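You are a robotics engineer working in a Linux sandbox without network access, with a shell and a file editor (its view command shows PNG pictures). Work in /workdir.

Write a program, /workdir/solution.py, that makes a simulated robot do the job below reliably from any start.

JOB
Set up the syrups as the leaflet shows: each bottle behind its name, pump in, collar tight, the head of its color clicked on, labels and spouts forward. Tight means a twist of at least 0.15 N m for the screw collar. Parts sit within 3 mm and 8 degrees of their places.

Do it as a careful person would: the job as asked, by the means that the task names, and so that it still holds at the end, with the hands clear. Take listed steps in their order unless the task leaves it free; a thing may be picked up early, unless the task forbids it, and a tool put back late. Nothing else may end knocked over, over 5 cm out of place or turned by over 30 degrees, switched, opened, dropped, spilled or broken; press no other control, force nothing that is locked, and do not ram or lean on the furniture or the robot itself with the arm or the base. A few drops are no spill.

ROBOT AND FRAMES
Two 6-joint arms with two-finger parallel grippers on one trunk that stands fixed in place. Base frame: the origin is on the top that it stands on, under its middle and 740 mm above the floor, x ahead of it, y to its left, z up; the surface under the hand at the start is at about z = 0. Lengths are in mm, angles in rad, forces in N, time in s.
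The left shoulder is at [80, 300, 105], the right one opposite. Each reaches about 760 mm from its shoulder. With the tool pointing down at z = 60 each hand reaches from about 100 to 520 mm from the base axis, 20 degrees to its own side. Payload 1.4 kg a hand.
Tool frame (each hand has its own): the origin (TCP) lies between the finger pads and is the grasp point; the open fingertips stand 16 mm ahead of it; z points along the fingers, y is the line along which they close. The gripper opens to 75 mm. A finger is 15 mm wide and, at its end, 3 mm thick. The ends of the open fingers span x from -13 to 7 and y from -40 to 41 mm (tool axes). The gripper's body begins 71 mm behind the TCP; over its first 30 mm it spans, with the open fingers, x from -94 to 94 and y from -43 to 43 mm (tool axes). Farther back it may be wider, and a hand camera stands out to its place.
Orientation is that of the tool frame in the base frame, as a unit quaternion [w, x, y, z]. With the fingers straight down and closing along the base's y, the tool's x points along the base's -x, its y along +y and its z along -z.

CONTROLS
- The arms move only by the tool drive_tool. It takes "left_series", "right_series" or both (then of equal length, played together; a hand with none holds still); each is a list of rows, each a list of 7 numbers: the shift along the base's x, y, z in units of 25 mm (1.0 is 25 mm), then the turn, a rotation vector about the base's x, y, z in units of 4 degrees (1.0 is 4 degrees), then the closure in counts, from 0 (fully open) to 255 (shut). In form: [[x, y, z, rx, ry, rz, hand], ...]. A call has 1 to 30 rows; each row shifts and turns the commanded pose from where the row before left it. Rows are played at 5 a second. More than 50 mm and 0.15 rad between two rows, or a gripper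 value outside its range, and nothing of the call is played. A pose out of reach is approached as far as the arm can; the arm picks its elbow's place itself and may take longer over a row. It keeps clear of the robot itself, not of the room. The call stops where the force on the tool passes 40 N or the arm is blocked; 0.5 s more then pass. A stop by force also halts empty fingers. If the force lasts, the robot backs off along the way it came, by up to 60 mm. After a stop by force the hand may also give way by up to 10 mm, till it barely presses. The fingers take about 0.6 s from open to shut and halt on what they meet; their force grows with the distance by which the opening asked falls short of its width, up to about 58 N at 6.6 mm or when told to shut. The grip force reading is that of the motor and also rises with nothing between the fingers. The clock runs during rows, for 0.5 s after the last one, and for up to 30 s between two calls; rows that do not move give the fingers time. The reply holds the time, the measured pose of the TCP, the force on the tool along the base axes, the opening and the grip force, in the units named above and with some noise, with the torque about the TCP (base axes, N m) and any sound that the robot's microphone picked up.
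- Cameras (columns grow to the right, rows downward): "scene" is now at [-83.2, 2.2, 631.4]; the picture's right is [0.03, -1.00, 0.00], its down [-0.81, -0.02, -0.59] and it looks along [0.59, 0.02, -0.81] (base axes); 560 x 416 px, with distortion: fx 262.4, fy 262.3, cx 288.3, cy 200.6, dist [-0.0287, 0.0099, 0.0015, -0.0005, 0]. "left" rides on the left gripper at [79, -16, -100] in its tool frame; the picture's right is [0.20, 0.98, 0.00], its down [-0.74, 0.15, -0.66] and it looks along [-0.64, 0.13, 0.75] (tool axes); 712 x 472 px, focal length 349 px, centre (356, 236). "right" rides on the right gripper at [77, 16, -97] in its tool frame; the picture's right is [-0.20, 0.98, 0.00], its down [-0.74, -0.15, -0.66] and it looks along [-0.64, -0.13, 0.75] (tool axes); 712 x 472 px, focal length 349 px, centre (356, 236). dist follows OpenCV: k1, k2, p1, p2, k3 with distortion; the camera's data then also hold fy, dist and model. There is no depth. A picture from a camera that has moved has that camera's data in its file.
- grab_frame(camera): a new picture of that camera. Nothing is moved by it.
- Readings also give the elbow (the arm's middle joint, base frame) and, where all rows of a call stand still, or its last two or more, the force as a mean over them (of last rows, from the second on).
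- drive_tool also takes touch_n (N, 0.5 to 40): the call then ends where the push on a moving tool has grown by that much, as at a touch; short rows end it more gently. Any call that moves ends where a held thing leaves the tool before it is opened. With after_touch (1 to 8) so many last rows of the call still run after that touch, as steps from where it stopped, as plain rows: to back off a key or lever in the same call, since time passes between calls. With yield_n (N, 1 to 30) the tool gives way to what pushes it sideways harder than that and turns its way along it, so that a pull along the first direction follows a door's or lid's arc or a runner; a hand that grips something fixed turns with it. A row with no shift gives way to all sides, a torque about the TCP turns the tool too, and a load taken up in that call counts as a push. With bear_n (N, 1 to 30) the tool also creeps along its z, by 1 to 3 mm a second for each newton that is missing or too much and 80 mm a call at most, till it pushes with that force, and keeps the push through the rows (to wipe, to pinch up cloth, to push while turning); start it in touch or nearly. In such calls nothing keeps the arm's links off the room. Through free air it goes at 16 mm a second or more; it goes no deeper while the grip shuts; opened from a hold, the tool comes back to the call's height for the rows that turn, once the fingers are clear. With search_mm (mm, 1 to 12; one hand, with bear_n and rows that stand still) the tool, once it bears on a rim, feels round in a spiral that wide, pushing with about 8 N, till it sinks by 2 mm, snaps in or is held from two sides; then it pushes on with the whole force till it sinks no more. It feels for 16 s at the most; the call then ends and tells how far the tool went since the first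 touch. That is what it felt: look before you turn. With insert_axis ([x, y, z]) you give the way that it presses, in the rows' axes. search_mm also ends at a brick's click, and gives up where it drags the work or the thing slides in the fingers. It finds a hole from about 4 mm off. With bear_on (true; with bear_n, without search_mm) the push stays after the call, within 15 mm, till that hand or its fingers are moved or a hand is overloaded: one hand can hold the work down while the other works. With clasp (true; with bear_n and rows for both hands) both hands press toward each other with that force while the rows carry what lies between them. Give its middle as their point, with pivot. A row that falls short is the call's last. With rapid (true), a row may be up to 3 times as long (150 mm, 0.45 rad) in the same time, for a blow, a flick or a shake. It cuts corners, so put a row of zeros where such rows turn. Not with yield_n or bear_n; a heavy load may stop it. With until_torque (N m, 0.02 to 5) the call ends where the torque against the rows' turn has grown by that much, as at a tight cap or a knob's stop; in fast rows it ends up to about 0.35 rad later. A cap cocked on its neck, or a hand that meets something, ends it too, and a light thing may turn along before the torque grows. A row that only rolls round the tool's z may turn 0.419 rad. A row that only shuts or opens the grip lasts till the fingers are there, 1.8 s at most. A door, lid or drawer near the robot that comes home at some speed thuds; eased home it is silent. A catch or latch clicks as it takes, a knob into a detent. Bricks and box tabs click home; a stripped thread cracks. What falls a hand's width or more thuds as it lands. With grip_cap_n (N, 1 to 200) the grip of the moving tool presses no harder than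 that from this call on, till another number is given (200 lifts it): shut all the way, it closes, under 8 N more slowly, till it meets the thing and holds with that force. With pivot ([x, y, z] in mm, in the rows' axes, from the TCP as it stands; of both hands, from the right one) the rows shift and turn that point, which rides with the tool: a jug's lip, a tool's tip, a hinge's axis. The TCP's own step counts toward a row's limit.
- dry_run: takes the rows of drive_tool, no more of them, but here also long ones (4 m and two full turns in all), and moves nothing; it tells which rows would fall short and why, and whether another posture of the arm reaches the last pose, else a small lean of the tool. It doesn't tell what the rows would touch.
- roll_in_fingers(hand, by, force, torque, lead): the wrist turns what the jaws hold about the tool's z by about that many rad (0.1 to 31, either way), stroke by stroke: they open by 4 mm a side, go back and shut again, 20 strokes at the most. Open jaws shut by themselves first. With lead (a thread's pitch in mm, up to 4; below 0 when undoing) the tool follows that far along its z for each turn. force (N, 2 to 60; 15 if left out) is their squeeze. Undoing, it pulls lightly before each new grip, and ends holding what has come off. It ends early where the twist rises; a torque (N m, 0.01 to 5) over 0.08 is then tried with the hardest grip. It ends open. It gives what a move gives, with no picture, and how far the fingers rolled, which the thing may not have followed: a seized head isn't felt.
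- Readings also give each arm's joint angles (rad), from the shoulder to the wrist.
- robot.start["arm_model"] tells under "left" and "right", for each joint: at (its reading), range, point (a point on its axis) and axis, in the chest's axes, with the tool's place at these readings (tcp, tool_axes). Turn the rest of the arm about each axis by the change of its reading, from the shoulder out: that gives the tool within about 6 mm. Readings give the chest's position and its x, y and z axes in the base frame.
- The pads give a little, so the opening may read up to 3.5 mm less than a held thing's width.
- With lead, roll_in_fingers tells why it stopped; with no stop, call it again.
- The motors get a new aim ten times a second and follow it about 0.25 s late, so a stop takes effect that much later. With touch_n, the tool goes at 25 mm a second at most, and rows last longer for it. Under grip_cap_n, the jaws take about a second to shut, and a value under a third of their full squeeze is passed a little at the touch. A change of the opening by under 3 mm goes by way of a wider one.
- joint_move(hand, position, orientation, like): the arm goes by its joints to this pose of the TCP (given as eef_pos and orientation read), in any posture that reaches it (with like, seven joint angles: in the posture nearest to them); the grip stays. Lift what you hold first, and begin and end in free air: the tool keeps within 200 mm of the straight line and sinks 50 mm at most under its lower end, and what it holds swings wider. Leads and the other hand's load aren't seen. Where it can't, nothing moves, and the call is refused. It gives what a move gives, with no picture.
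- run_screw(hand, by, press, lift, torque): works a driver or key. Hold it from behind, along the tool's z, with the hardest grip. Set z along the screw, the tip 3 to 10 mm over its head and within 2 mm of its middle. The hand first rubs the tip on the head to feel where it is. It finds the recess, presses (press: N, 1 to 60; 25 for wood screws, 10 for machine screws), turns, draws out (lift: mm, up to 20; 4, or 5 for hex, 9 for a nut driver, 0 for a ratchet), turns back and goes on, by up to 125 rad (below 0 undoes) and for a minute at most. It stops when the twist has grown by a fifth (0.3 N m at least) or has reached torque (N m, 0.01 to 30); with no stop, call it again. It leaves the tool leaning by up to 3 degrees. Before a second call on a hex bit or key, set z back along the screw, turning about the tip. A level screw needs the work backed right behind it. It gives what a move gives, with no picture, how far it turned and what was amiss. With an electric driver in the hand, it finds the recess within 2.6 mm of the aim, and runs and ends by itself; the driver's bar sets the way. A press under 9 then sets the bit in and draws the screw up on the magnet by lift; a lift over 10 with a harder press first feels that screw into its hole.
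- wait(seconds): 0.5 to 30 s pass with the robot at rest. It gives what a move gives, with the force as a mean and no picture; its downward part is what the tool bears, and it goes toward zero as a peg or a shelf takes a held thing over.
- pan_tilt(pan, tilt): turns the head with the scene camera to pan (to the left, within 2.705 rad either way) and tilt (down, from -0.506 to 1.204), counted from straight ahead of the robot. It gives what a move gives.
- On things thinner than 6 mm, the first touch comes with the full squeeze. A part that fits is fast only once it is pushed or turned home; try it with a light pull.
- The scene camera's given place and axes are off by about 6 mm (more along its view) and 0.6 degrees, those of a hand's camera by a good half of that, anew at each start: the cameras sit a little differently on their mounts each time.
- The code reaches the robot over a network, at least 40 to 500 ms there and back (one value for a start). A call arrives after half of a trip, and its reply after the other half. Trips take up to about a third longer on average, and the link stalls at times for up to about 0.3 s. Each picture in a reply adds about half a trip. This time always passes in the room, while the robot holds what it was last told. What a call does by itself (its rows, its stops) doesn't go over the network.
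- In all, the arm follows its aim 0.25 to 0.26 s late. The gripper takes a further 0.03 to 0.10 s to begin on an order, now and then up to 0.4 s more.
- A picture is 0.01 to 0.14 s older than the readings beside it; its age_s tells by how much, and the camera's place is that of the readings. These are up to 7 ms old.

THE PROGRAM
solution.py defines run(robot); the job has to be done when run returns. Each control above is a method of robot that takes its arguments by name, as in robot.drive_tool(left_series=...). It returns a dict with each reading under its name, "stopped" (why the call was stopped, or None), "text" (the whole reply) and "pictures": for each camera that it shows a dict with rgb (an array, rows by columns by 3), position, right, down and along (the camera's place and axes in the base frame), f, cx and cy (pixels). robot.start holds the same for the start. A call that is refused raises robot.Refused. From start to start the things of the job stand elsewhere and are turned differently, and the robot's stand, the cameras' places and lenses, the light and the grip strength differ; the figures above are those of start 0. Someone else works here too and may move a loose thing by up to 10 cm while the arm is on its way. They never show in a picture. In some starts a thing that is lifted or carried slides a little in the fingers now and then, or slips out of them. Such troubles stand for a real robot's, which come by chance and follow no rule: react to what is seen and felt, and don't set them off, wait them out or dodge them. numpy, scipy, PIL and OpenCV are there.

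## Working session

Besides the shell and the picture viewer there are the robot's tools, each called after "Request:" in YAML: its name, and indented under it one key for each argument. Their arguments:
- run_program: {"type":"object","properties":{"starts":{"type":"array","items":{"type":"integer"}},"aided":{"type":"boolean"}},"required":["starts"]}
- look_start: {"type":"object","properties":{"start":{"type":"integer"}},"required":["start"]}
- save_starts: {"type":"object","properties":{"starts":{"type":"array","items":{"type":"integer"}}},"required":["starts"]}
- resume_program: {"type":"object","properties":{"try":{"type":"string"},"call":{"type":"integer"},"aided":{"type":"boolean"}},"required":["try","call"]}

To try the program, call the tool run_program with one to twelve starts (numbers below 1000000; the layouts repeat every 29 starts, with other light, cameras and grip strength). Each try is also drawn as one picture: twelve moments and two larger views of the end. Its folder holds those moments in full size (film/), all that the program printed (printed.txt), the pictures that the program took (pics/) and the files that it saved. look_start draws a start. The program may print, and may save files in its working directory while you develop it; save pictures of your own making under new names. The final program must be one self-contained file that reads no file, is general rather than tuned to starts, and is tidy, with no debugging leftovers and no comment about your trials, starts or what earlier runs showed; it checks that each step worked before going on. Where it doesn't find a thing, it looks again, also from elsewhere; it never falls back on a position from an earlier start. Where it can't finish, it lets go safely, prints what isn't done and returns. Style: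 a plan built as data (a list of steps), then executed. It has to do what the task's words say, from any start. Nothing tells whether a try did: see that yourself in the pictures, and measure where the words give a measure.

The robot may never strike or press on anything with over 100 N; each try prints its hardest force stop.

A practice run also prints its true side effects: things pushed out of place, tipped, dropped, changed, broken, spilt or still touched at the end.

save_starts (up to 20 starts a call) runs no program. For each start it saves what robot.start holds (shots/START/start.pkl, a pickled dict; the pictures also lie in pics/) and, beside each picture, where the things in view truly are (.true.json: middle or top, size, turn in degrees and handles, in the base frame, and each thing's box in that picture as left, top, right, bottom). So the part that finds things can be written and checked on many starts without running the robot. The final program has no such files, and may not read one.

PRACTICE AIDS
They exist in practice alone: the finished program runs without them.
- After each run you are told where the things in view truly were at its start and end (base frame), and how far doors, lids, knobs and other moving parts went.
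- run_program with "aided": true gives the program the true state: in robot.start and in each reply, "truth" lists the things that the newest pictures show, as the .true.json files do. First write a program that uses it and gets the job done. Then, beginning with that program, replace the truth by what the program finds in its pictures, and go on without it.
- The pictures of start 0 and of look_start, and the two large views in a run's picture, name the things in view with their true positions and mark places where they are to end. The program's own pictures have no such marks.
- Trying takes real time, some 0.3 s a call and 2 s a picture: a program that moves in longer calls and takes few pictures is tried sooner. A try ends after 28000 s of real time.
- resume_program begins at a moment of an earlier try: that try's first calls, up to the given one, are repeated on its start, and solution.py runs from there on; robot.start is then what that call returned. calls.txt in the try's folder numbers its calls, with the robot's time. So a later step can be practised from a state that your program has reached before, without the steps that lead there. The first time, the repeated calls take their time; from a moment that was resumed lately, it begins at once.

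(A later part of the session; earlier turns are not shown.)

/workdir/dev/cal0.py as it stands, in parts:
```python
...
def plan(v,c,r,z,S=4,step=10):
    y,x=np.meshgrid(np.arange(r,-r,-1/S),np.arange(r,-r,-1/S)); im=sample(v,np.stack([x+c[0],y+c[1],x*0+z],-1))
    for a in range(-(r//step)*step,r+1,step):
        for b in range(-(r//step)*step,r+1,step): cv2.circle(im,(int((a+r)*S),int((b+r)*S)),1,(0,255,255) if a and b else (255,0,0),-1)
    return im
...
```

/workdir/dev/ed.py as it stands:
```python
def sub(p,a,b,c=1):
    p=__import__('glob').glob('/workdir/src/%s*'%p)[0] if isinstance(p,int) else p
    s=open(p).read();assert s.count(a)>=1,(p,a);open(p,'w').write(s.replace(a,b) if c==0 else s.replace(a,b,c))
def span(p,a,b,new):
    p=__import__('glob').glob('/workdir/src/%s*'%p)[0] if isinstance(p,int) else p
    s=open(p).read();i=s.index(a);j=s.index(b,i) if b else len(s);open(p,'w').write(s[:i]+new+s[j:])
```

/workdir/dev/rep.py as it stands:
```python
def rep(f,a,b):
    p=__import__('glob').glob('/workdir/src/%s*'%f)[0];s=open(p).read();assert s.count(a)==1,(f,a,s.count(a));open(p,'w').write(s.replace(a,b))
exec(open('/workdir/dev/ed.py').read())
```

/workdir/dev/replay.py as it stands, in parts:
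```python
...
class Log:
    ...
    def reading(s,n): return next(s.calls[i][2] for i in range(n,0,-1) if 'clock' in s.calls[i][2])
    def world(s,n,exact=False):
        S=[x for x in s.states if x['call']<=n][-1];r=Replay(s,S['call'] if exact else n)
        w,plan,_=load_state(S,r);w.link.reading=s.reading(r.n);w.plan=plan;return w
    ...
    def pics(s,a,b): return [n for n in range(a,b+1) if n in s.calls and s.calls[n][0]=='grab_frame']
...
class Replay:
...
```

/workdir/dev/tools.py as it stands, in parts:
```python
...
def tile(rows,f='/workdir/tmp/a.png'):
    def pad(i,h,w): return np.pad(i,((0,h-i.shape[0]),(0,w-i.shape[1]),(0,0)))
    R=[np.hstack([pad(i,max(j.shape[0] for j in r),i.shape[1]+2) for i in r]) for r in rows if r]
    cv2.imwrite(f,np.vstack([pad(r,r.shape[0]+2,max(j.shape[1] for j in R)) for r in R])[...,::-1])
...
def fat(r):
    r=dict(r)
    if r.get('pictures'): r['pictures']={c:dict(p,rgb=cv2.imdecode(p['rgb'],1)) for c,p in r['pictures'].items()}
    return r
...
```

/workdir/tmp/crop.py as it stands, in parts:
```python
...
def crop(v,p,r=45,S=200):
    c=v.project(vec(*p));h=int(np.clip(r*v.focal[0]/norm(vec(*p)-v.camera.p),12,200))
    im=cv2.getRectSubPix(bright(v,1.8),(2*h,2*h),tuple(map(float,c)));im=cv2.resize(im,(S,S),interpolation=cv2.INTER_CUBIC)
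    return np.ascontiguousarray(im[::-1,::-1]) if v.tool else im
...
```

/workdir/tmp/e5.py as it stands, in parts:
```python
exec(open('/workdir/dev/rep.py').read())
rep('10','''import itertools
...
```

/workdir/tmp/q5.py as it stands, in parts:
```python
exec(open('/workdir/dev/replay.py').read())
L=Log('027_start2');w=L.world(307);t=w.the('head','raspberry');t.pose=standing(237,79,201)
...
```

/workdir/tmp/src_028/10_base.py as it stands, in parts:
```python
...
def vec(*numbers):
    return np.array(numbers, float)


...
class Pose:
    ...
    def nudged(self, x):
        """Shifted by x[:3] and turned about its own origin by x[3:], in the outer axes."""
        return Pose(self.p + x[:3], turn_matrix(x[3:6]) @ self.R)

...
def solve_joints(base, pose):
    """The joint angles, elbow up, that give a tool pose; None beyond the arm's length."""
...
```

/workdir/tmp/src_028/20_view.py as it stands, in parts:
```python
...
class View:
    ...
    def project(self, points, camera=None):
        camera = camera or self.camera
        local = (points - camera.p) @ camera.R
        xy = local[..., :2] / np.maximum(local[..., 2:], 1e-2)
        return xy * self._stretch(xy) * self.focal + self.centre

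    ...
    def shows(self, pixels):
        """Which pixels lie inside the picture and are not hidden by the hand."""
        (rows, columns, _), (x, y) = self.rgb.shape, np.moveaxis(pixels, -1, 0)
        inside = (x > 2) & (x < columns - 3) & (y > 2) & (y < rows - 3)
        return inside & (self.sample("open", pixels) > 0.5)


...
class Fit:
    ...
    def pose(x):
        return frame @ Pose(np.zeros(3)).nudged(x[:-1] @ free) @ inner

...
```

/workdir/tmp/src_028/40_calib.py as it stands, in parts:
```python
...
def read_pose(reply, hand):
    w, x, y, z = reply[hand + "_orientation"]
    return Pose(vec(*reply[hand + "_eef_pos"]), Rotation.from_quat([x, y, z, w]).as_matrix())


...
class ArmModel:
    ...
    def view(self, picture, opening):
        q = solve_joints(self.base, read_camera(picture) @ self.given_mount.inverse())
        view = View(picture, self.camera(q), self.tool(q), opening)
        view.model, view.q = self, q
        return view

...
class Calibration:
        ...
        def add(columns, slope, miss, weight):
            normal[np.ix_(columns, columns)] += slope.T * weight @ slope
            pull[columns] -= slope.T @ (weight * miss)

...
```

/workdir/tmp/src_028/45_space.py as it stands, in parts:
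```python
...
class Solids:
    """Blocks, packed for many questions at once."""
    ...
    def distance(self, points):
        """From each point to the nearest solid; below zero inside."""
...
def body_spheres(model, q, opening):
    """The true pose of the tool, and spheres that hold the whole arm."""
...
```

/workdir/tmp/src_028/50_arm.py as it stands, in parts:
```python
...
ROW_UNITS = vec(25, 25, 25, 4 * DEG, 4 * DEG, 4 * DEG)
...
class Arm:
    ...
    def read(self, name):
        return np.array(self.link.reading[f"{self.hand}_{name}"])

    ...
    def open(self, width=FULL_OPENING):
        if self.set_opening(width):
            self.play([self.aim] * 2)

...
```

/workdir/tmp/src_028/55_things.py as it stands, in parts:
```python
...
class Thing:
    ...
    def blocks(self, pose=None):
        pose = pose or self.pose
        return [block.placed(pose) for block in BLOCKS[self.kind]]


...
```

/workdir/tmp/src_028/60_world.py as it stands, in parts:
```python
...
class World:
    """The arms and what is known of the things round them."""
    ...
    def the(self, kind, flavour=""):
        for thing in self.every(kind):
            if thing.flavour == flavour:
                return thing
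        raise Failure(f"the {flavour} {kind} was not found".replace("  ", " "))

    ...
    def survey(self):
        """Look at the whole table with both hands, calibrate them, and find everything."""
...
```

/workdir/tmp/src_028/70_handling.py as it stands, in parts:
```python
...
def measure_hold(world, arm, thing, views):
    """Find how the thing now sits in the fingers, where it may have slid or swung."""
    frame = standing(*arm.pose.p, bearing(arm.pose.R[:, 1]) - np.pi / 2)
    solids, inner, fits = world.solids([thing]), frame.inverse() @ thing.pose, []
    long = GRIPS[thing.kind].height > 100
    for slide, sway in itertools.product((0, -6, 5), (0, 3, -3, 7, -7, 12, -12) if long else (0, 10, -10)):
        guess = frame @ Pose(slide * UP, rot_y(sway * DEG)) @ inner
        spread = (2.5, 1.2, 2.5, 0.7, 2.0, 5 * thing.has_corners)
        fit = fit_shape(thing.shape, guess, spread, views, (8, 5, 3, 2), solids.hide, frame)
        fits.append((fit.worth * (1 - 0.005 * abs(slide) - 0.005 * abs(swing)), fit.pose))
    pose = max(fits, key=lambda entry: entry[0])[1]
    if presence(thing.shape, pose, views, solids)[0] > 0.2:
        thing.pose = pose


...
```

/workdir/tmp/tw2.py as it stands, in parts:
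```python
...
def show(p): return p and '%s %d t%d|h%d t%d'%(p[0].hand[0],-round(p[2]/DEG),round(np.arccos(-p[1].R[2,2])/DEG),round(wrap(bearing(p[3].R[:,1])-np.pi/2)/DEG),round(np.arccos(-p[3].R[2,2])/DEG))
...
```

Request:
run_program:
  starts: [293,295,296,297,298,299,301,302,305,306,309,310]

```text
start 293: the program ran to its end; ended at 590 s after 375 calls; force stops 0; side effects: none; picture: runs/028_start293/film.png
truly, at the start (base frame, mm): lemon syrup bottle middle [540.0, 361.0, 78.0], turned -71.0 degrees; syrup pump middle [573.0, -323.0, 94.0], turned -94.0 degrees; raspberry syrup bottle middle [396.0, 218.0, 78.0], turned -114.0 degrees; syrup pump middle [570.0, -373.0, 94.0], turned -94.0 degrees; mint syrup bottle middle [503.0, 95.0, 78.0], turned -83.0 degrees; syrup pump middle [566.0, -423.0, 94.0], turned -94.0 degrees; lavender syrup bottle middle [386.0, 135.0, 78.0], turned 73.0 degrees; syrup pump middle [563.0, -473.0, 94.0], turned -94.0 degrees; screw collar middle [313.0, -310.0, 10.0], turned -119.0 degrees; pump head middle [236.0, -136.0, 12.0], turned -33.0 degrees; screw collar middle [428.0, -306.0, 10.0], turned -76.0 degrees; pump head middle [245.0, 57.0, 12.0], turned -74.0 degrees; pump head middle [227.0, -253.0, 12.0], turned -20.0 degrees; screw collar middle [422.0, -461.0, 10.0], turned -100.0 degrees; pump head middle [247.0, -20.0, 12.0], turned -118.0 degrees; drying stand middle [568.0, -398.0, 68.0], turned -94.0 degrees
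truly, at the end (base frame, mm): lemon syrup bottle middle [540.0, 361.0, 78.0], turned -71.0 degrees; syrup pump middle [573.0, -323.0, 94.0], turned -94.0 degrees; raspberry syrup bottle middle [396.0, 218.0, 78.0], turned -114.0 degrees; syrup pump middle [570.0, -373.0, 94.0], turned -94.0 degrees; mint syrup bottle middle [503.0, 95.0, 78.0], turned -83.0 degrees; syrup pump middle [566.0, -423.0, 94.0], turned -94.0 degrees; lavender syrup bottle middle [292.0, 283.0, 78.0], turned 36.0 degrees; syrup pump middle [563.0, -473.0, 94.0], turned -94.0 degrees; screw collar middle [313.0, -310.0, 10.0], turned -119.0 degrees; pump head middle [236.0, -136.0, 12.0], turned -33.0 degrees; screw collar middle [428.0, -306.0, 10.0], turned -76.0 degrees; pump head middle [245.0, 57.0, 12.0], turned -74.0 degrees; screw collar middle [287.0, -455.0, 10.0], turned -120.0 degrees; pump head middle [227.0, -253.0, 12.0], turned -20.0 degrees; screw collar middle [422.0, -461.0, 10.0], turned -100.0 degrees; pump head middle [247.0, -20.0, 12.0], turned -118.0 degrees
Could not stand the lavender bottle behind its name: bad operand type for abs(): 'function'.
Could not stand the lavender bottle behind its name: bad operand type for abs(): 'function'.
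Could not stand the lavender bottle behind its name: bad operand type for abs(): 'function'.
Could not stand the lavender bottle behind its name: bad operand type for abs(): 'function'.
Could not stand the lavender bottle behind its name: bad operand type for abs(): 'function'.
Could not stand the mint bottle behind its name: bad operand type for abs(): 'function'.
Could not stand the mint bottle behind its name: bad operand type for abs(): 'function'.
Could not stand the mint bottle behind its name: bad operand type for abs(): 'function'.

start 295: the simulator could not run this start; take another

start 296: the program ran to its end; ended at 679 s after 409 calls; force stops 0; side effects: none; picture: runs/028_start296/film.png
truly, at the start (base frame, mm): lemon syrup bottle middle [330.0, 355.0, 78.0], turned 136.0 degrees; syrup pump middle [501.0, -303.0, 94.0], turned -113.0 degrees; raspberry syrup bottle middle [304.0, 266.0, 78.0], turned 21.0 degrees; syrup pump middle [481.0, -349.0, 94.0], turned -113.0 degrees; mint syrup bottle middle [397.0, 175.0, 78.0], turned -105.0 degrees; syrup pump middle [462.0, -395.0, 94.0], turned -113.0 degrees; lavender syrup bottle middle [318.0, 186.0, 78.0], turned -93.0 degrees; syrup pump middle [443.0, -441.0, 94.0], turned -113.0 degrees; screw collar middle [185.0, -204.0, 10.0], turned -100.0 degrees; pump head middle [154.0, -62.0, 12.0], turned -118.0 degrees; screw collar middle [286.0, -272.0, 10.0], turned -70.0 degrees; pump head middle [112.0, 30.0, 12.0], turned -83.0 degrees; screw collar middle [206.0, -431.0, 10.0], turned -80.0 degrees; pump head middle [96.0, -135.0, 12.0], turned 172.0 degrees; screw collar middle [336.0, -345.0, 10.0], turned -91.0 degrees; pump head middle [177.0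, 47.0, 12.0], turned -180.0 degrees
truly, at the end (base frame, mm): lemon syrup bottle middle [330.0, 355.0, 78.0], turned 136.0 degrees; syrup pump middle [501.0, -303.0, 94.0], turned -113.0 degrees; raspberry syrup bottle middle [304.0, 266.0, 78.0], turned 21.0 degrees; syrup pump middle [481.0, -349.0, 94.0], turned -113.0 degrees; mint syrup bottle middle [397.0, 175.0, 78.0], turned -105.0 degrees; syrup pump middle [462.0, -395.0, 94.0], turned -113.0 degrees; lavender syrup bottle middle [218.0, -284.0, 78.0], turned -139.0 degrees; syrup pump middle [443.0, -441.0, 94.0], turned -113.0 degrees; screw collar middle [185.0, -204.0, 10.0], turned -100.0 degrees; pump head middle [154.0, -62.0, 12.0], turned -118.0 degrees; screw collar middle [284.0, -273.0, 10.0], turned -71.0 degrees; pump head middle [112.0, 30.0, 12.0], turned -83.0 degrees; screw collar middle [206.0, -431.0, 10.0], turned -80.0 degrees; pump head middle [96.0, -135.0, 12.0], turned 172.0 degrees; screw collar middle [336.0, -345.0, 10.0], turned -91.0 degrees; pump head middle [177.0, 47.0, 12.0], turned -180.0 degrees
Could not stand the lavender bottle behind its name: bad operand type for abs(): 'function'.
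Could not stand the lavender bottle behind its name: bad operand type for abs(): 'function'.
Could not stand the lavender bottle behind its name: bad operand type for abs(): 'function'.
Could not stand the lavender bottle behind its name: bad operand type for abs(): 'function'.
Could not stand the lavender bottle behind its name: bad operand type for abs(): 'function'.
Could not stand the mint bottle behind its name: bad operand type for abs(): 'function'.
Could not stand the mint bottle behind its name: bad operand type for abs(): 'function'.
Could not stand the mint bottle behind its name: bad operand type for abs(): 'function'.

start 297: the program ran to its end; ended at 602 s after 378 calls; force stops 0; side effects: none; picture: runs/028_start297/film.png
truly, at the start (base frame, mm): lemon syrup bottle middle [656.0, 318.0, 78.0], turned 41.0 degrees; syrup pump middle [485.0, -321.0, 94.0], turned -93.0 degrees; raspberry syrup bottle middle [434.0, 283.0, 78.0], turned -138.0 degrees; syrup pump middle [482.0, -371.0, 94.0], turned -93.0 degrees; mint syrup bottle middle [491.0, 83.0, 78.0], turned -109.0 degrees; syrup pump middle [480.0, -421.0, 94.0], turned -93.0 degrees; lavender syrup bottle middle [311.0, 157.0, 78.0], turned -63.0 degrees; syrup pump middle [477.0, -471.0, 94.0], turned -93.0 degrees; screw collar middle [270.0, -260.0, 10.0], turned -85.0 degrees; pump head middle [255.0, -128.0, 12.0], turned -33.0 degrees; screw collar middle [354.0, -304.0, 10.0], turned -70.0 degrees; pump head middle [252.0, 29.0, 12.0], turned -90.0 degrees; screw collar middle [263.0, -351.0, 10.0], turned -100.0 degrees; pump head middle [232.0, -196.0, 12.0], turned -85.0 degrees; screw collar middle [234.0, -544.0, 10.0], turned 96.0 degrees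; pump head middle [238.0, -51.0, 12.0], turned -127.0 degrees
truly, at the end (base frame, mm): lemon syrup bottle middle [656.0, 318.0, 78.0], turned 41.0 degrees; syrup pump middle [485.0, -321.0, 94.0], turned -93.0 degrees; raspberry syrup bottle middle [434.0, 283.0, 78.0], turned -138.0 degrees; syrup pump middle [482.0, -371.0, 94.0], turned -93.0 degrees; mint syrup bottle middle [491.0, 83.0, 78.0], turned -109.0 degrees; syrup pump middle [480.0, -421.0, 94.0], turned -93.0 degrees; lavender syrup bottle middle [372.0, 201.0, 78.0], turned -48.0 degrees; syrup pump middle [477.0, -471.0, 94.0], turned -93.0 degrees; screw collar middle [270.0, -260.0, 10.0], turned -85.0 degrees; pump head middle [255.0, -128.0, 12.0], turned -33.0 degrees; screw collar middle [354.0, -304.0, 10.0], turned -70.0 degrees; pump head middle [252.0, 29.0, 12.0], turned -90.0 degrees; screw collar middle [263.0, -351.0, 10.0], turned -100.0 degrees; pump head middle [232.0, -196.0, 12.0], turned -85.0 degrees; screw collar middle [234.0, -544.0, 10.0], turned 96.0 degrees; pump head middle [238.0, -51.0, 12.0], turned -127.0 degrees
Could not stand the lavender bottle behind its name: bad operand type for abs(): 'function'.
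Could not stand the lavender bottle behind its name: bad operand type for abs(): 'function'.
Could not stand the lavender bottle behind its name: bad operand type for abs(): 'function'.
Could not stand the lavender bottle behind its name: bad operand type for abs(): 'function'.
Could not stand the lavender bottle behind its name: bad operand type for abs(): 'function'.
Could not stand the mint bottle behind its name: bad operand type for abs(): 'function'.
Could not stand the mint bottle behind its name: bad operand type for abs(): 'function'.
Could not stand the mint bottle behind its name: bad operand type for abs(): 'function'.

start 298: the program ran to its end; ended at 690 s after 376 calls; force stops 0; side effects: none; picture: runs/028_start298/film.png
truly, at the start (base frame, mm): lemon syrup bottle middle [401.0, 366.0, 78.0], turned -43.0 degrees; syrup pump middle [498.0, -302.0, 94.0], turned -97.0 degrees; raspberry syrup bottle middle [556.0, 266.0, 78.0], turned -103.0 degrees; syrup pump middle [491.0, -351.0, 94.0], turned -97.0 degrees; mint syrup bottle middle [497.0, 144.0, 78.0], turned -99.0 degrees; syrup pump middle [485.0, -401.0, 94.0], turned -97.0 degrees; lavender syrup bottle middle [347.0, 235.0, 78.0], turned -118.0 degrees; syrup pump middle [479.0, -451.0, 94.0], turned -97.0 degrees; screw collar middle [472.0, -200.0, 10.0], turned -101.0 degrees; pump head middle [241.0, -59.0, 12.0], turned 157.0 degrees; screw collar middle [350.0, -274.0, 10.0], turned -173.0 degrees; pump head middle [224.0, 97.0, 12.0], turned -127.0 degrees; screw collar middle [282.0, -338.0, 10.0], turned -117.0 degrees; pump head middle [234.0, -216.0, 12.0], turned -146.0 degrees; screw collar middle [274.0, -415.0, 10.0], turned -67.0 degrees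; pump head middle [230.0, 16.0, 12.0], turned -96.0 degrees
truly, at the end (base frame, mm): lemon syrup bottle middle [401.0, 366.0, 78.0], turned -43.0 degrees; syrup pump middle [498.0, -302.0, 94.0], turned -97.0 degrees; raspberry syrup bottle middle [556.0, 266.0, 78.0], turned -103.0 degrees; syrup pump middle [491.0, -351.0, 94.0], turned -97.0 degrees; mint syrup bottle middle [497.0, 144.0, 78.0], turned -99.0 degrees; syrup pump middle [485.0, -401.0, 94.0], turned -97.0 degrees; lavender syrup bottle middle [203.0, -324.0, 78.0], turned -167.0 degrees; syrup pump middle [479.0, -451.0, 94.0], turned -97.0 degrees; screw collar middle [472.0, -200.0, 10.0], turned -101.0 degrees; pump head middle [241.0, -59.0, 12.0], turned 157.0 degrees; screw collar middle [350.0, -274.0, 10.0], turned -173.0 degrees; pump head middle [224.0, 97.0, 12.0], turned -127.0 degrees; screw collar middle [282.0, -338.0, 10.0], turned -117.0 degrees; pump head middle [234.0, -216.0, 12.0], turned -146.0 degrees; screw collar middle [274.0, -415.0, 10.0], turned -67.0 degrees; pump head middle [230.0, 16.0, 12.0], turned -96.0 degrees
Could not stand the lavender bottle behind its name: bad operand type for abs(): 'function'.
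Could not stand the lavender bottle behind its name: bad operand type for abs(): 'function'.
Could not stand the lavender bottle behind its name: bad operand type for abs(): 'function'.
Could not stand the lavender bottle behind its name: bad operand type for abs(): 'function'.
Could not stand the lavender bottle behind its name: bad operand type for abs(): 'function'.
Could not stand the mint bottle behind its name: bad operand type for abs(): 'function'.
Could not stand the mint bottle behind its name: bad operand type for abs(): 'function'.
Could not stand the mint bottle behind its name: bad operand type for abs(): 'function'.

start 299: the program ran to its end; ended at 746 s after 370 calls; force stops 0; side effects: none; picture: runs/028_start299/film.png
truly, at the start (base frame, mm): lemon syrup bottle middle [590.0, 245.0, 78.0], turned -135.0 degrees; syrup pump middle [503.0, -391.0, 94.0], turned -81.0 degrees; raspberry syrup bottle middle [379.0, 211.0, 78.0], turned -69.0 degrees; syrup pump middle [511.0, -441.0, 94.0], turned -81.0 degrees; mint syrup bottle middle [491.0, -1.0, 78.0], turned -92.0 degrees; syrup pump middle [520.0, -490.0, 94.0], turned -81.0 degrees; lavender syrup bottle middle [312.0, 125.0, 78.0], turned -68.0 degrees; syrup pump middle [528.0, -539.0, 94.0], turned -81.0 degrees; screw collar middle [406.0, -351.0, 10.0], turned -74.0 degrees; pump head middle [257.0, -226.0, 12.0], turned -77.0 degrees; screw collar middle [305.0, -433.0, 10.0], turned 17.0 degrees; pump head middle [252.0, -50.0, 12.0], turned -118.0 degrees; screw collar middle [252.0, -361.0, 10.0], turned 94.0 degrees; pump head middle [314.0, -354.0, 12.0], turned 2.0 degrees; screw collar middle [267.0, -576.0, 10.0], turned -84.0 degrees; pump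 head middle [270.0, -107.0, 12.0], turned -92.0 degrees
truly, at the end (base frame, mm): lemon syrup bottle middle [590.0, 245.0, 78.0], turned -135.0 degrees; syrup pump middle [503.0, -391.0, 94.0], turned -81.0 degrees; raspberry syrup bottle middle [379.0, 211.0, 78.0], turned -69.0 degrees; syrup pump middle [511.0, -441.0, 94.0], turned -81.0 degrees; mint syrup bottle middle [491.0, -1.0, 78.0], turned -92.0 degrees; syrup pump middle [520.0, -490.0, 94.0], turned -81.0 degrees; lavender syrup bottle middle [286.0, 288.0, 78.0], turned -49.0 degrees; syrup pump middle [528.0, -539.0, 94.0], turned -81.0 degrees; screw collar middle [406.0, -351.0, 10.0], turned -74.0 degrees; pump head middle [257.0, -226.0, 12.0], turned -77.0 degrees; screw collar middle [305.0, -433.0, 10.0], turned 17.0 degrees; pump head middle [252.0, -50.0, 12.0], turned -118.0 degrees; screw collar middle [252.0, -361.0, 10.0], turned 94.0 degrees; pump head middle [314.0, -354.0, 12.0], turned 2.0 degrees; screw collar middle [267.0, -576.0, 10.0], turned -84.0 degrees; pump head middle [270.0, -107.0, 12.0], turned -92.0 degrees
Could not stand the lavender bottle behind its name: bad operand type for abs(): 'function'.
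Could not stand the lavender bottle behind its name: bad operand type for abs(): 'function'.
Could not stand the lavender bottle behind its name: bad operand type for abs(): 'function'.
Could not stand the lavender bottle behind its name: bad operand type for abs(): 'function'.
Could not stand the lavender bottle behind its name: bad operand type for abs(): 'function'.
Could not stand the mint bottle behind its name: bad operand type for abs(): 'function'.
Could not stand the mint bottle behind its name: bad operand type for abs(): 'function'.
Could not stand the mint bottle behind its name: bad operand type for abs(): 'function'.

start 301: the simulator could not run this start; take another

start 302: the program ran to its end; ended at 610 s after 384 calls; force stops 0; side effects: none; picture: runs/028_start302/film.png
truly, at the start (base frame, mm): lemon syrup bottle middle [465.0, 425.0, 78.0], turned 47.0 degrees; syrup pump middle [421.0, -243.0, 94.0], turned -103.0 degrees; raspberry syrup bottle middle [304.0, 326.0, 78.0], turned -117.0 degrees; syrup pump middle [410.0, -289.0, 95.0], turned -110.0 degrees; mint syrup bottle middle [382.0, 138.0, 78.0], turned -85.0 degrees; syrup pump middle [398.0, -340.0, 94.0], turned -103.0 degrees; lavender syrup bottle middle [362.0, 244.0, 78.0], turned -107.0 degrees; syrup pump middle [386.0, -389.0, 94.0], turned -103.0 degrees; screw collar middle [217.0, -243.0, 10.0], turned 4.0 degrees; pump head middle [125.0, -26.0, 12.0], turned -73.0 degrees; screw collar middle [274.0, -210.0, 10.0], turned -73.0 degrees; pump head middle [147.0, 128.0, 12.0], turned -95.0 degrees; screw collar middle [212.0, -322.0, 10.0], turned -104.0 degrees; pump head middle [172.0, -144.0, 12.0], turned -68.0 degrees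; screw collar middle [284.0, -414.0, 10.0], turned -80.0 degrees; pump head middle [116.0, 56.0, 12.0], turned -120.0 degrees
truly, at the end (base frame, mm): lemon syrup bottle middle [465.0, 425.0, 78.0], turned 47.0 degrees; syrup pump middle [421.0, -243.0, 94.0], turned -103.0 degrees; raspberry syrup bottle middle [304.0, 326.0, 78.0], turned -117.0 degrees; syrup pump middle [410.0, -291.0, 94.0], turned -110.0 degrees; mint syrup bottle middle [337.0, 479.0, 78.0], turned -19.0 degrees; syrup pump middle [398.0, -340.0, 94.0], turned -103.0 degrees; lavender syrup bottle middle [356.0, 248.0, 78.0], turned -99.0 degrees; syrup pump middle [386.0, -389.0, 94.0], turned -103.0 degrees; screw collar middle [217.0, -243.0, 10.0], turned 4.0 degrees; pump head middle [125.0, -26.0, 12.0], turned -73.0 degrees; screw collar middle [274.0, -210.0, 10.0], turned -73.0 degrees; pump head middle [147.0, 128.0, 12.0], turned -95.0 degrees; screw collar middle [212.0, -322.0, 10.0], turned -104.0 degrees; pump head middle [172.0, -144.0, 12.0], turned -68.0 degrees; screw collar middle [284.0, -414.0, 10.0], turned -80.0 degrees; pump head middle [116.0, 56.0, 12.0], turned -120.0 degrees
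Could not stand the lavender bottle behind its name: the grip was lost.
Could not stand the mint bottle behind its name: bad operand type for abs(): 'function'.
Could not stand the mint bottle behind its name: bad operand type for abs(): 'function'.
Could not stand the mint bottle behind its name: bad operand type for abs(): 'function'.
Could not stand the mint bottle behind its name: bad operand type for abs(): 'function'.
Could not stand the mint bottle behind its name: bad operand type for abs(): 'function'.
Could not stand the raspberry bottle behind its name: bad operand type for abs(): 'function'.
Could not stand the raspberry bottle behind its name: bad operand type for abs(): 'function'.

start 305: the program ran to its end; ended at 573 s after 371 calls; force stops 0; side effects: none; picture: runs/028_start305/film.png
truly, at the start (base frame, mm): lemon syrup bottle middle [477.0, 442.0, 78.0], turned -24.0 degrees; syrup pump middle [573.0, -289.0, 94.0], turned -113.0 degrees; raspberry syrup bottle middle [414.0, 298.0, 78.0], turned -73.0 degrees; syrup pump middle [554.0, -335.0, 94.0], turned -113.0 degrees; mint syrup bottle middle [491.0, 195.0, 78.0], turned -145.0 degrees; syrup pump middle [535.0, -381.0, 94.0], turned -113.0 degrees; lavender syrup bottle middle [322.0, 205.0, 78.0], turned -67.0 degrees; syrup pump middle [515.0, -428.0, 94.0], turned -113.0 degrees; screw collar middle [293.0, -271.0, 10.0], turned -77.0 degrees; pump head middle [271.0, -98.0, 12.0], turned -75.0 degrees; screw collar middle [423.0, -262.0, 10.0], turned -97.0 degrees; pump head middle [292.0, 73.0, 12.0], turned 11.0 degrees; screw collar middle [297.0, -382.0, 10.0], turned -111.0 degrees; pump head middle [186.0, -72.0, 12.0], turned -80.0 degrees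; screw collar middle [318.0, -465.0, 10.0], turned -60.0 degrees; pump head middle [255.0, -12.0, 12.0], turned -122.0 degrees
truly, at the end (base frame, mm): lemon syrup bottle middle [477.0, 442.0, 78.0], turned -24.0 degrees; syrup pump middle [573.0, -289.0, 94.0], turned -113.0 degrees; raspberry syrup bottle middle [414.0, 298.0, 78.0], turned -73.0 degrees; syrup pump middle [554.0, -335.0, 94.0], turned -113.0 degrees; mint syrup bottle middle [491.0, 195.0, 78.0], turned -145.0 degrees; syrup pump middle [535.0, -381.0, 94.0], turned -113.0 degrees; lavender syrup bottle middle [210.0, -201.0, 78.0], turned -98.0 degrees; syrup pump middle [515.0, -428.0, 94.0], turned -113.0 degrees; screw collar middle [293.0, -271.0, 10.0], turned -77.0 degrees; pump head middle [271.0, -98.0, 12.0], turned -75.0 degrees; screw collar middle [423.0, -262.0, 10.0], turned -97.0 degrees; pump head middle [292.0, 73.0, 12.0], turned 11.0 degrees; screw collar middle [297.0, -382.0, 10.0], turned -111.0 degrees; pump head middle [186.0, -72.0, 12.0], turned -80.0 degrees; screw collar middle [318.0, -465.0, 10.0], turned -60.0 degrees; pump head middle [255.0, -12.0, 12.0], turned -122.0 degrees
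Could not stand the lavender bottle behind its name: bad operand type for abs(): 'function'.
Could not stand the lavender bottle behind its name: bad operand type for abs(): 'function'.
Could not stand the lavender bottle behind its name: bad operand type for abs(): 'function'.
Could not stand the lavender bottle behind its name: bad operand type for abs(): 'function'.
Could not stand the lavender bottle behind its name: bad operand type for abs(): 'function'.
Could not stand the mint bottle behind its name: bad operand type for abs(): 'function'.
Could not stand the mint bottle behind its name: bad operand type for abs(): 'function'.
Could not stand the mint bottle behind its name: bad operand type for abs(): 'function'.

start 306: the program ran to its end; ended at 615 s after 366 calls; force stops 0; side effects: syr bottle3 is still touched; picture: runs/028_start306/film.png
truly, at the start (base frame, mm): lemon syrup bottle middle [444.0, 372.0, 78.0], turned 140.0 degrees; syrup pump middle [478.0, -430.0, 94.0], turned -60.0 degrees; raspberry syrup bottle middle [431.0, 210.0, 78.0], turned -77.0 degrees; syrup pump middle [502.0, -473.0, 94.0], turned -60.0 degrees; mint syrup bottle middle [495.0, 128.0, 78.0], turned -86.0 degrees; syrup pump middle [527.0, -516.0, 94.0], turned -60.0 degrees; lavender syrup bottle middle [361.0, 115.0, 78.0], turned -102.0 degrees; syrup pump middle [552.0, -560.0, 94.0], turned -60.0 degrees; screw collar middle [483.0, -231.0, 10.0], turned -123.0 degrees; pump head middle [257.0, -177.0, 12.0], turned -114.0 degrees; screw collar middle [477.0, -334.0, 10.0], turned -105.0 degrees; pump head middle [163.0, -123.0, 12.0], turned -50.0 degrees; screw collar middle [259.0, -356.0, 10.0], turned -119.0 degrees; pump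 head middle [257.0, -283.0, 12.0], turned -86.0 degrees; screw collar middle [260.0, -525.0, 10.0], turned -81.0 degrees; pump head middle [274.0, -42.0, 12.0], turned -118.0 degrees
truly, at the end (base frame, mm): lemon syrup bottle middle [444.0, 372.0, 78.0], turned 140.0 degrees; syrup pump middle [478.0, -430.0, 94.0], turned -60.0 degrees; raspberry syrup bottle middle [521.0, 181.0, 26.0], turned -107.0 degrees; syrup pump middle [502.0, -473.0, 94.0], turned -60.0 degrees; mint syrup bottle middle [496.0, 128.0, 78.0], turned -86.0 degrees; syrup pump middle [527.0, -516.0, 94.0], turned -60.0 degrees; lavender syrup bottle middle [158.0, -516.0, 185.0], turned -168.0 degrees; syrup pump middle [552.0, -560.0, 94.0], turned -60.0 degrees; screw collar middle [483.0, -231.0, 10.0], turned -123.0 degrees; pump head middle [257.0, -177.0, 12.0], turned -114.0 degrees; screw collar middle [477.0, -334.0, 10.0], turned -105.0 degrees; pump head middle [163.0, -123.0, 12.0], turned -50.0 degrees; screw collar middle [259.0, -356.0, 10.0], turned -119.0 degrees; pump head middle [257.0, -283.0, 12.0], turned -86.0 degrees; screw collar middle [260.0, -525.0, 10.0], turned -81.0 degrees; pump head middle [274.0, -42.0, 12.0], turned -118.0 degrees
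Could not stand the lavender bottle behind its name: bad operand type for abs(): 'function'.
Could not stand the lavender bottle behind its name: bad operand type for abs(): 'function'.
Could not stand the lavender bottle behind its name: bad operand type for abs(): 'function'.
Could not stand the lavender bottle behind its name: bad operand type for abs(): 'function'.
Could not stand the lavender bottle behind its name: bad operand type for abs(): 'function'.
Could not stand the mint bottle behind its name: bad operand type for abs(): 'function'.
Could not stand the mint bottle behind its name: bad operand type for abs(): 'function'.
Could not stand the mint bottle behind its name: bad operand type for abs(): 'function'.

start 309: the program ran to its end; ended at 792 s after 462 calls; force stops 0; side effects: none; picture: runs/028_start309/film.png
truly, at the start (base frame, mm): lemon syrup bottle middle [332.0, 314.0, 78.0], turned -86.0 degrees; syrup pump middle [537.0, -292.0, 94.0], turned -105.0 degrees; raspberry syrup bottle middle [470.0, 285.0, 78.0], turned -72.0 degrees; syrup pump middle [524.0, -340.0, 94.0], turned -105.0 degrees; mint syrup bottle middle [427.0, 77.0, 78.0], turned -78.0 degrees; syrup pump middle [511.0, -388.0, 94.0], turned -105.0 degrees; lavender syrup bottle middle [349.0, 189.0, 78.0], turned -113.0 degrees; syrup pump middle [497.0, -436.0, 94.0], turned -105.0 degrees; screw collar middle [406.0, -290.0, 10.0], turned -93.0 degrees; pump head middle [179.0, -72.0, 12.0], turned -113.0 degrees; screw collar middle [292.0, -289.0, 10.0], turned -106.0 degrees; pump head middle [154.0, 2.0, 12.0], turned -97.0 degrees; screw collar middle [402.0, -415.0, 10.0], turned 134.0 degrees; pump head middle [175.0, -216.0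, 12.0], turned 74.0 degrees; screw collar middle [404.0, -492.0, 10.0], turned -112.0 degrees; pump head middle [233.0, 18.0, 12.0], turned 66.0 degrees
truly, at the end (base frame, mm): lemon syrup bottle middle [205.0, -328.0, 78.0], turned -162.0 degrees; syrup pump middle [537.0, -292.0, 94.0], turned -105.0 degrees; raspberry syrup bottle middle [470.0, 285.0, 78.0], turned -72.0 degrees; syrup pump middle [524.0, -340.0, 94.0], turned -105.0 degrees; mint syrup bottle middle [427.0, 77.0, 78.0], turned -78.0 degrees; syrup pump middle [511.0, -388.0, 94.0], turned -105.0 degrees; lavender syrup bottle middle [232.0, 176.0, 26.0], turned 67.0 degrees; syrup pump middle [497.0, -436.0, 94.0], turned -105.0 degrees; screw collar middle [406.0, -290.0, 10.0], turned -93.0 degrees; pump head middle [179.0, -72.0, 12.0], turned -113.0 degrees; screw collar middle [292.0, -289.0, 10.0], turned -106.0 degrees; pump head middle [154.0, 2.0, 12.0], turned -97.0 degrees; screw collar middle [402.0, -415.0, 10.0], turned 134.0 degrees; pump head middle [175.0, -216.0, 12.0], turned 74.0 degrees; screw collar middle [404.0, -492.0, 10.0], turned -112.0 degrees; pump head middle [233.0, 18.0, 12.0], turned 66.0 degrees
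Could not stand the lavender bottle behind its name: bad operand type for abs(): 'function'.
Could not stand the lavender bottle behind its name: bad operand type for abs(): 'function'.
Could not stand the lavender bottle behind its name: bad operand type for abs(): 'function'.
Could not stand the lavender bottle behind its name: bad operand type for abs(): 'function'.
Could not stand the lavender bottle behind its name: bad operand type for abs(): 'function'.
Could not stand the mint bottle behind its name: bad operand type for abs(): 'function'.
Could not stand the mint bottle behind its name: bad operand type for abs(): 'function'.
Could not stand the mint bottle behind its name: bad operand type for abs(): 'function'.

start 310: the program ran to its end; ended at 585 s after 375 calls; force stops 0; side effects: none; picture: runs/028_start310/film.png
truly, at the start (base frame, mm): lemon syrup bottle middle [457.0, 429.0, 78.0], turned -124.0 degrees; syrup pump middle [401.0, -289.0, 94.0], turned -68.0 degrees; raspberry syrup bottle middle [319.0, 323.0, 78.0], turned -89.0 degrees; syrup pump middle [421.0, -336.0, 94.0], turned -68.0 degrees; mint syrup bottle middle [394.0, 137.0, 78.0], turned 9.0 degrees; syrup pump middle [440.0, -382.0, 94.0], turned -68.0 degrees; lavender syrup bottle middle [243.0, 198.0, 78.0], turned -70.0 degrees; syrup pump middle [459.0, -428.0, 94.0], turned -68.0 degrees; screw collar middle [290.0, -245.0, 10.0], turned -115.0 degrees; pump head middle [169.0, -80.0, 12.0], turned -106.0 degrees; screw collar middle [171.0, -316.0, 10.0], turned -88.0 degrees; pump head middle [103.0, 52.0, 12.0], turned -83.0 degrees; screw collar middle [309.0, -377.0, 10.0], turned -67.0 degrees; pump head middle [139.0, -148.0,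 12.0], turned -21.0 degrees; screw collar middle [228.0, -453.0, 10.0], turned -97.0 degrees; pump head middle [175.0, -13.0, 12.0], turned -97.0 degrees
truly, at the end (base frame, mm): lemon syrup bottle middle [457.0, 429.0, 78.0], turned -124.0 degrees; syrup pump middle [401.0, -289.0, 94.0], turned -68.0 degrees; raspberry syrup bottle middle [319.0, 323.0, 78.0], turned -89.0 degrees; syrup pump middle [421.0, -336.0, 94.0], turned -68.0 degrees; mint syrup bottle middle [394.0, 137.0, 78.0], turned 9.0 degrees; syrup pump middle [440.0, -382.0, 94.0], turned -68.0 degrees; lavender syrup bottle middle [294.0, 241.0, 78.0], turned -70.0 degrees; syrup pump middle [459.0, -428.0, 94.0], turned -68.0 degrees; screw collar middle [290.0, -245.0, 10.0], turned -115.0 degrees; pump head middle [169.0, -80.0, 12.0], turned -106.0 degrees; screw collar middle [171.0, -316.0, 10.0], turned -88.0 degrees; pump head middle [103.0, 52.0, 12.0], turned -83.0 degrees; screw collar middle [309.0, -377.0, 10.0], turned -67.0 degrees; pump head middle [139.0, -148.0, 12.0], turned -21.0 degrees; screw collar middle [228.0, -453.0, 10.0], turned -97.0 degrees; pump head middle [175.0, -13.0, 12.0], turned -97.0 degrees
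Could not stand the lavender bottle behind its name: bad operand type for abs(): 'function'.
Could not stand the lavender bottle behind its name: bad operand type for abs(): 'function'.
Could not stand the lavender bottle behind its name: bad operand type for abs(): 'function'.
Could not stand the lavender bottle behind its name: bad operand type for abs(): 'function'.
Could not stand the lavender bottle behind its name: bad operand type for abs(): 'function'.
Could not stand the mint bottle behind its name: bad operand type for abs(): 'function'.
Could not stand the mint bottle behind its name: bad operand type for abs(): 'function'.
Could not stand the mint bottle behind its name: bad operand type for abs(): 'function'.
```

```bash
cd /workdir; python - <<'EOF'
exec(open('/workdir/dev/rep.py').read())
rep('70','abs(swing)','abs(sway)')
EOF
cat > dev/regress.py <<'EOF'
exec(open('/workdir/dev/replay.py').read())
import traceback
L=Log(sys.argv[1]);seen=set()
for S,nxt in zip(L.states,L.states[1:]+[None]):
    st=S['plan'][0][0]
    if st in seen and 'all' not in sys.argv: continue
    seen.add(st);w=L.world(S['call'],True)
    if w.plan[0].text!=S['plan'][0][1]: continue
    try: w.plan[0].action(w);r='ok'
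    except (Failure,RuntimeError) as e: r=repr(e)
    except Exception: r=traceback.format_exc()[-500:]
    print(S['call'],w.plan[0].text,'->',w.link.robot.n,nxt and nxt['call'],r,flush=True)
EOF
export OMP_NUM_THREADS=1; (timeout 500 python dev/regress.py 025_start116 2>&1 | cut -c1-200 | head -30) & (python - <<'EOF' 2>&1 | tail -3
exec(open('/workdir/dev/replay.py').read())
L=Log('025_start117');r=Replay(L,0);r.start=fat(L.start) if 0 else None
S=L.states[0];r.start=dict(S['start'],pictures={c:dict(p,rgb=np.zeros((472,712,3),np.uint8)) for c,p in S['pics'].items()})
w=World(r);w.survey();print('survey',r.n,S['call'],len(w.things))
EOF
); wait; grep -n "thud\|stopped\|Could not" runs/028_start306/out.txt | grep -v "bad operand\|not in its cup" | cut -c1-170 | head -20; echo;  grep -n "thud\|stopped\|Could not" runs/028_start309/out.txt | grep -v "bad operand\|not in its cup" | cut -c1-170 | head; echo; grep -n "thud\|stopped\|Could not" runs/028_start302/out.txt | grep -v "bad operand\|not in its cup" | cut -c1-170 | head -5
```

```text
63 stand the lavender bottle behind its name -> 104 104 ok
233 turn the lavender label forward -> 252 252 ok
264 put a pump into the lavender bottle -> 322 322 ok
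504 slip a collar over the lavender pump -> 551 551 ok
686 screw the lavender collar tight -> 739 739 ok
945 bring the lavender label back to the front -> 949 949 ok
974 click the lavender head on -> 1018 1018 ok
1173 see that the lavender spout and label face forward -> 1181 1181 ok
survey 63 63 19

511:   # 175 ['stopped in row 3 (left hand): the held thing left the tool; the commanded pose is now the measured one']
512:Could not stand the raspberry bottle behind its name: the grip was lost.
516:Could not recover: the lavender bottle is nowhere to be seen.
672:Could not turn the lavender label forward: the lavender bottle was not found.
674:Could not turn the lavender label forward: the lavender bottle was not found.
676:Could not turn the lavender label forward: the lavender bottle was not found.
678:Could not turn the lavender label forward: the lavender bottle was not found.
680:Could not turn the lavender label forward: the lavender bottle was not found.
712:Could not put a pump into the lavender bottle: the lavender bottle was not found.
714:Could not put a pump into the lavender bottle: the lavender bottle was not found.

36:   # 73 ['stopped in row 7 (left hand): the held thing left the tool; the commanded pose is now the measured one']
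37:Could not stand the lavender bottle behind its name: the grip was lost.
```

```bash
cd /workdir; G(){ grep -v -E "^Traceback|^  File|^    [a-z~^]|^ +[~^]|TypeError| aim |not in its cup" runs/$1/out.txt | sed 's/  */ /g' | cut -c1-160; }; G 028_start306 | sed -n '22,200p' | grep -v "bad operand\|^>> \| front " | head -14; echo; G 028_start309 | grep -B5 -A6 "left the tool" | head -14; G 028_start302 | grep -B3 -A6 "left the tool" | head -12; rm -f tmp/a.png; python - <<'EOF' 2>&1 | sed 's/  */ /g' | cut -c1-160 | head -30
exec(open('/workdir/tmp/crop.py').read().split("if __name__")[0])
L=Log('028_start306');L.show(70,80)
w=L.world(70);P=[n for n in L.pics(63,375) if L.calls[n][1]['camera']=='scene'];print(P)
r0=[crop(L.view(w,n),(450,190,60),150) for n in L.pics(62,90)[:6]];print(L.pics(62,90))
L=Log('028_start309');L.show(173,176);w=L.world(176);P=L.pics(176,240);V=[L.view(w,n) for n in P];V=[v for v in V if v.shows(v.project(vec(232,176,26)))];print([v.n for v in V])
tile([r0,[crop(v,(232,176,26),110) for v in V[:6]],[crop(v,(232,176,26),110) for v in V[6:12]]])
EOF
```

```text
 63 raspberry head [ 169.9 -104.6 0. ] 40.6 
 63 mint head [ 266.3 -272.9 0. ] 4.1 
 63 lavender head [282.2 -39.3 0. ] -28.2 
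 63 pump [ 473.7 -420.1 9. ] 30.0 
 63 pump [ 498.6 -463.4 9. ] 30.0 
 63 pump [ 523.6 -506.7 9. ] 30.0 
 63 pump [ 548.6 -550. 9. ] 30.0 
Done: move cornered parts into the open.
 64 close_on lavender bottle right [355. 125. 142.] h7 t61
 67 confirm lavender bottle [-0. 0.5 1.3] [ 0. 0. -0.] 
 70 confirm lavender bottle [ 1.7 -1.6 1.2] [ 0. 0. -0.] 
 73 closed 25.5 [0.3 0.5 0.6] [-0.3 -0.4 0.1]

>> 156 t=281 cpu=131 wall=953 stand the raspberry bottle behind its name
Could not stand the raspberry bottle behind its name: bad operand type for abs(): 'function'.
>> 164 t=289 cpu=132 wall=971 stand the raspberry bottle behind its name
Could not stand the raspberry bottle behind its name: bad operand type for abs(): 'function'.
>> 172 t=298 cpu=133 wall=990 stand the raspberry bottle behind its name
 # 175 ['stopped in row 3 (left hand): the held thing left the tool; the commanded pose is now the measured one']
Could not stand the raspberry bottle behind its name: the grip was lost.
 178 hunt lavender bottle [379. 196. 40.]
Could not recover: the lavender bottle is nowhere to be seen.
>> 244 t=431 cpu=143 wall=1175 stand the lemon bottle behind its name
 245 close_on lemon bottle left [336. 318. 142.] h-16 t61
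 248 confirm lemon bottle [-1. -0.5 0.3] [ 0. 0. -0.] 
 67 confirm lavender bottle [-0.6 -1. 0.3] [0. 0. 0.] 
 70 confirm lavender bottle [0.1 0.4 0.5] [0. 0. 0.] 
 72 closed 26.2 [-0.3 0.1 -0.3] [ 0.1 -0.3 -0.1]
 # 73 ['stopped in row 7 (left hand): the held thing left the tool; the commanded pose is now the measured one']
Could not stand the lavender bottle behind its name: the grip was lost.
 76 hunt lavender bottle [357. 248. 35.]
 84 front lavender bottle -8.0 doubt 2 
 84 found lavender bottle None [353. 251. 0.] 
>> 84 t=193 cpu=124 wall=770 stand the mint bottle behind its name
 85 close_on mint bottle left [378. 142. 142.] h-35 t61
70 grab_frame {'camera': 'right'}
71 r 2 [ 0.7 -1.5 0.3] 88 -> [356.2 125.9 141.8] h7 t61 w 49.2 F [1.4 6.8 1.7] q [67.8 25.5 83.2 25.8 49. 40.7] 
72 r 2 [ 0.3 -1.6 0.9] 88 -> [356.6 124.2 141.5] h7 t61 w 49.2 F [0.9 7.5 1.1] q [67.7 25.2 83.8 25.5 49.1 40.5] 
73 r 3 [-0. -0. -0.] 255 -> [357. 124.1 142.6] h7 t61 w 25.5 F [0.9 4.1 0.8] q [67.7 25.1 83.8 25.4 49.2 40.3] 
74 r 7 [-0.6 -2.2 35.2] 255 -> [354.6 122.2 172. ] h8 t60 w 25.5 F [-0.6 -1.4 -6.4] q [67.5 25. 76.2 34.4 47.9 40.4] 
75 grab_frame {'camera': 'scene'}
76 r 20 [ 27.7 -384. 36.6] 255 -> [ 370.5 -249.6 201.3] h20 t58 w 25.5 F [3.4 1.2 0.6] q [ 0.7 -33.1 127.1 24.6 -16.7 -10.8] 
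77 l 30 [ 165.5 -705.6 -104.6] 0 -> [ 338.7 -154.4 131.7] h-78 t50 w 75.1 F [-1.1 0.7 1.7] q [-53. 27.7 79.3 26. 21.2 12.3] 
78 l 1 [0. 0. 0.] 0 -> [ 338.8 -154.5 131.8] h-78 t50 w 75.1 F [-0.4 1. 0.7] q [-53. 27.6 79.4 25.8 21.1 12.3] 
79 r 4 [ 7.9 -1.9 5.1] 255 -> [ 380. -252.7 206.2] h20 t62 w 25.5 F [-0.2 1. -0.4] q [ -1.2 -33. 128.2 20.4 -19.2 -11.4] 
80 grab_frame {'camera': 'left'}
[63, 64, 75, 112]
[63, 64, 67, 70, 75, 80, 81, 84, 87, 88]
173 grab_frame {'camera': 'right'}
174 l 4 [ -9.6 3.1 -10.4] 255 -> [364.6 203.1 169.6] h-20 t59 w 25.4 F [ 0. -1.6 -5.8] q [-17.6 -29.1 133.6 18.5 0.9 0.9] 
175 l 3 [ 6.9 -2.3 7.8] 255 -> [373.2 197.1 183.1] h-21 t63 w 0.2 F [-0.8 1.2 0.7] q [-18.4 -29.6 134.1 14.1 0.4 0.8] stopped in row 3 (left hand): the held thi
176 wait {'seconds': 1.0}
[179, 184, 185, 196, 206, 233, 235]
```

View /workdir/tmp/a.png

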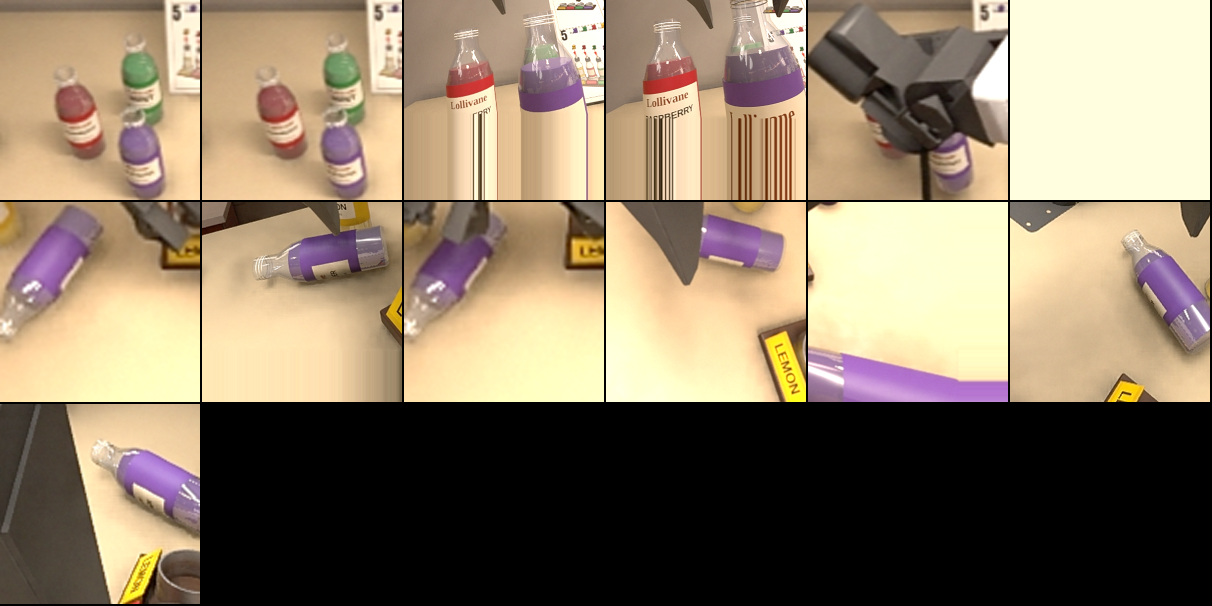

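```bash
cd /workdir; rm -f tmp/a.png; ls runs/028_start306/film | head -20 | xargs; grep -n "^ *#" runs/028_start306/out.txt | head; python - <<'EOF' 2>&1 | sed 's/  */ /g' | cut -c1-180 | head -50
exec(open('/workdir/tmp/crop.py').read().split("if __name__")[0])
L=Log('028_start306');w=L.world(64);b=w.the('bottle','raspberry');print(b.pose.p)
S=Solids(b.blocks());N=max(L.calls)
# least model gap per drive call
for n in range(64,N+1):
    c,k,r=L.calls[n]
    if c!='drive_tool': continue
    h='left' if 'left_series' in k else 'right';A=w.arms[h=='right'];p=read_pose(L.reading(n-1),h);best=(999,)
    for i,row in enumerate(k[h+'_series']):
        p=p.nudged(np.array(row[:6])*ROW_UNITS);q=solve_joints(A.model.base,p)
        if q is None: continue
        t,sp=body_spheres(A.model,q,r[h+'_gripper_width']);g=S.distance(sp[:,:3])-sp[:,3]
        best=min(best,(round(g.min()),i,int(g.argmin()),len(g),t.p.round().tolist()))
    if best[0]<60: print(n,h,round(r['clock']),best)
V=[L.view(w,n) for n in L.pics(75,N)];V=[v for v in V if v.shows(v.project(vec(450,200,60)))];print([v.n for v in V])
tile([[crop(v,(450,200,60),150) for v in V[:6]],[crop(v,(450,200,60),150) for v in V[6:12]]])
EOF
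```

```text
00_0s.png 01_27s.png 02_54s.png 03_90s.png 04_122s.png 05_179s.png 06_214s.png 07_254s.png 08_315s.png 09_412s.png 10_510s.png 11_615s.png
[426.91 219.05 0. ]
77 left 192 (51, 13, 1, 71, [486.0, 257.0, 206.0])
354 left 571 (34, 15, 56, 71, [544.0, 183.0, 179.0])
[75, 112]
```

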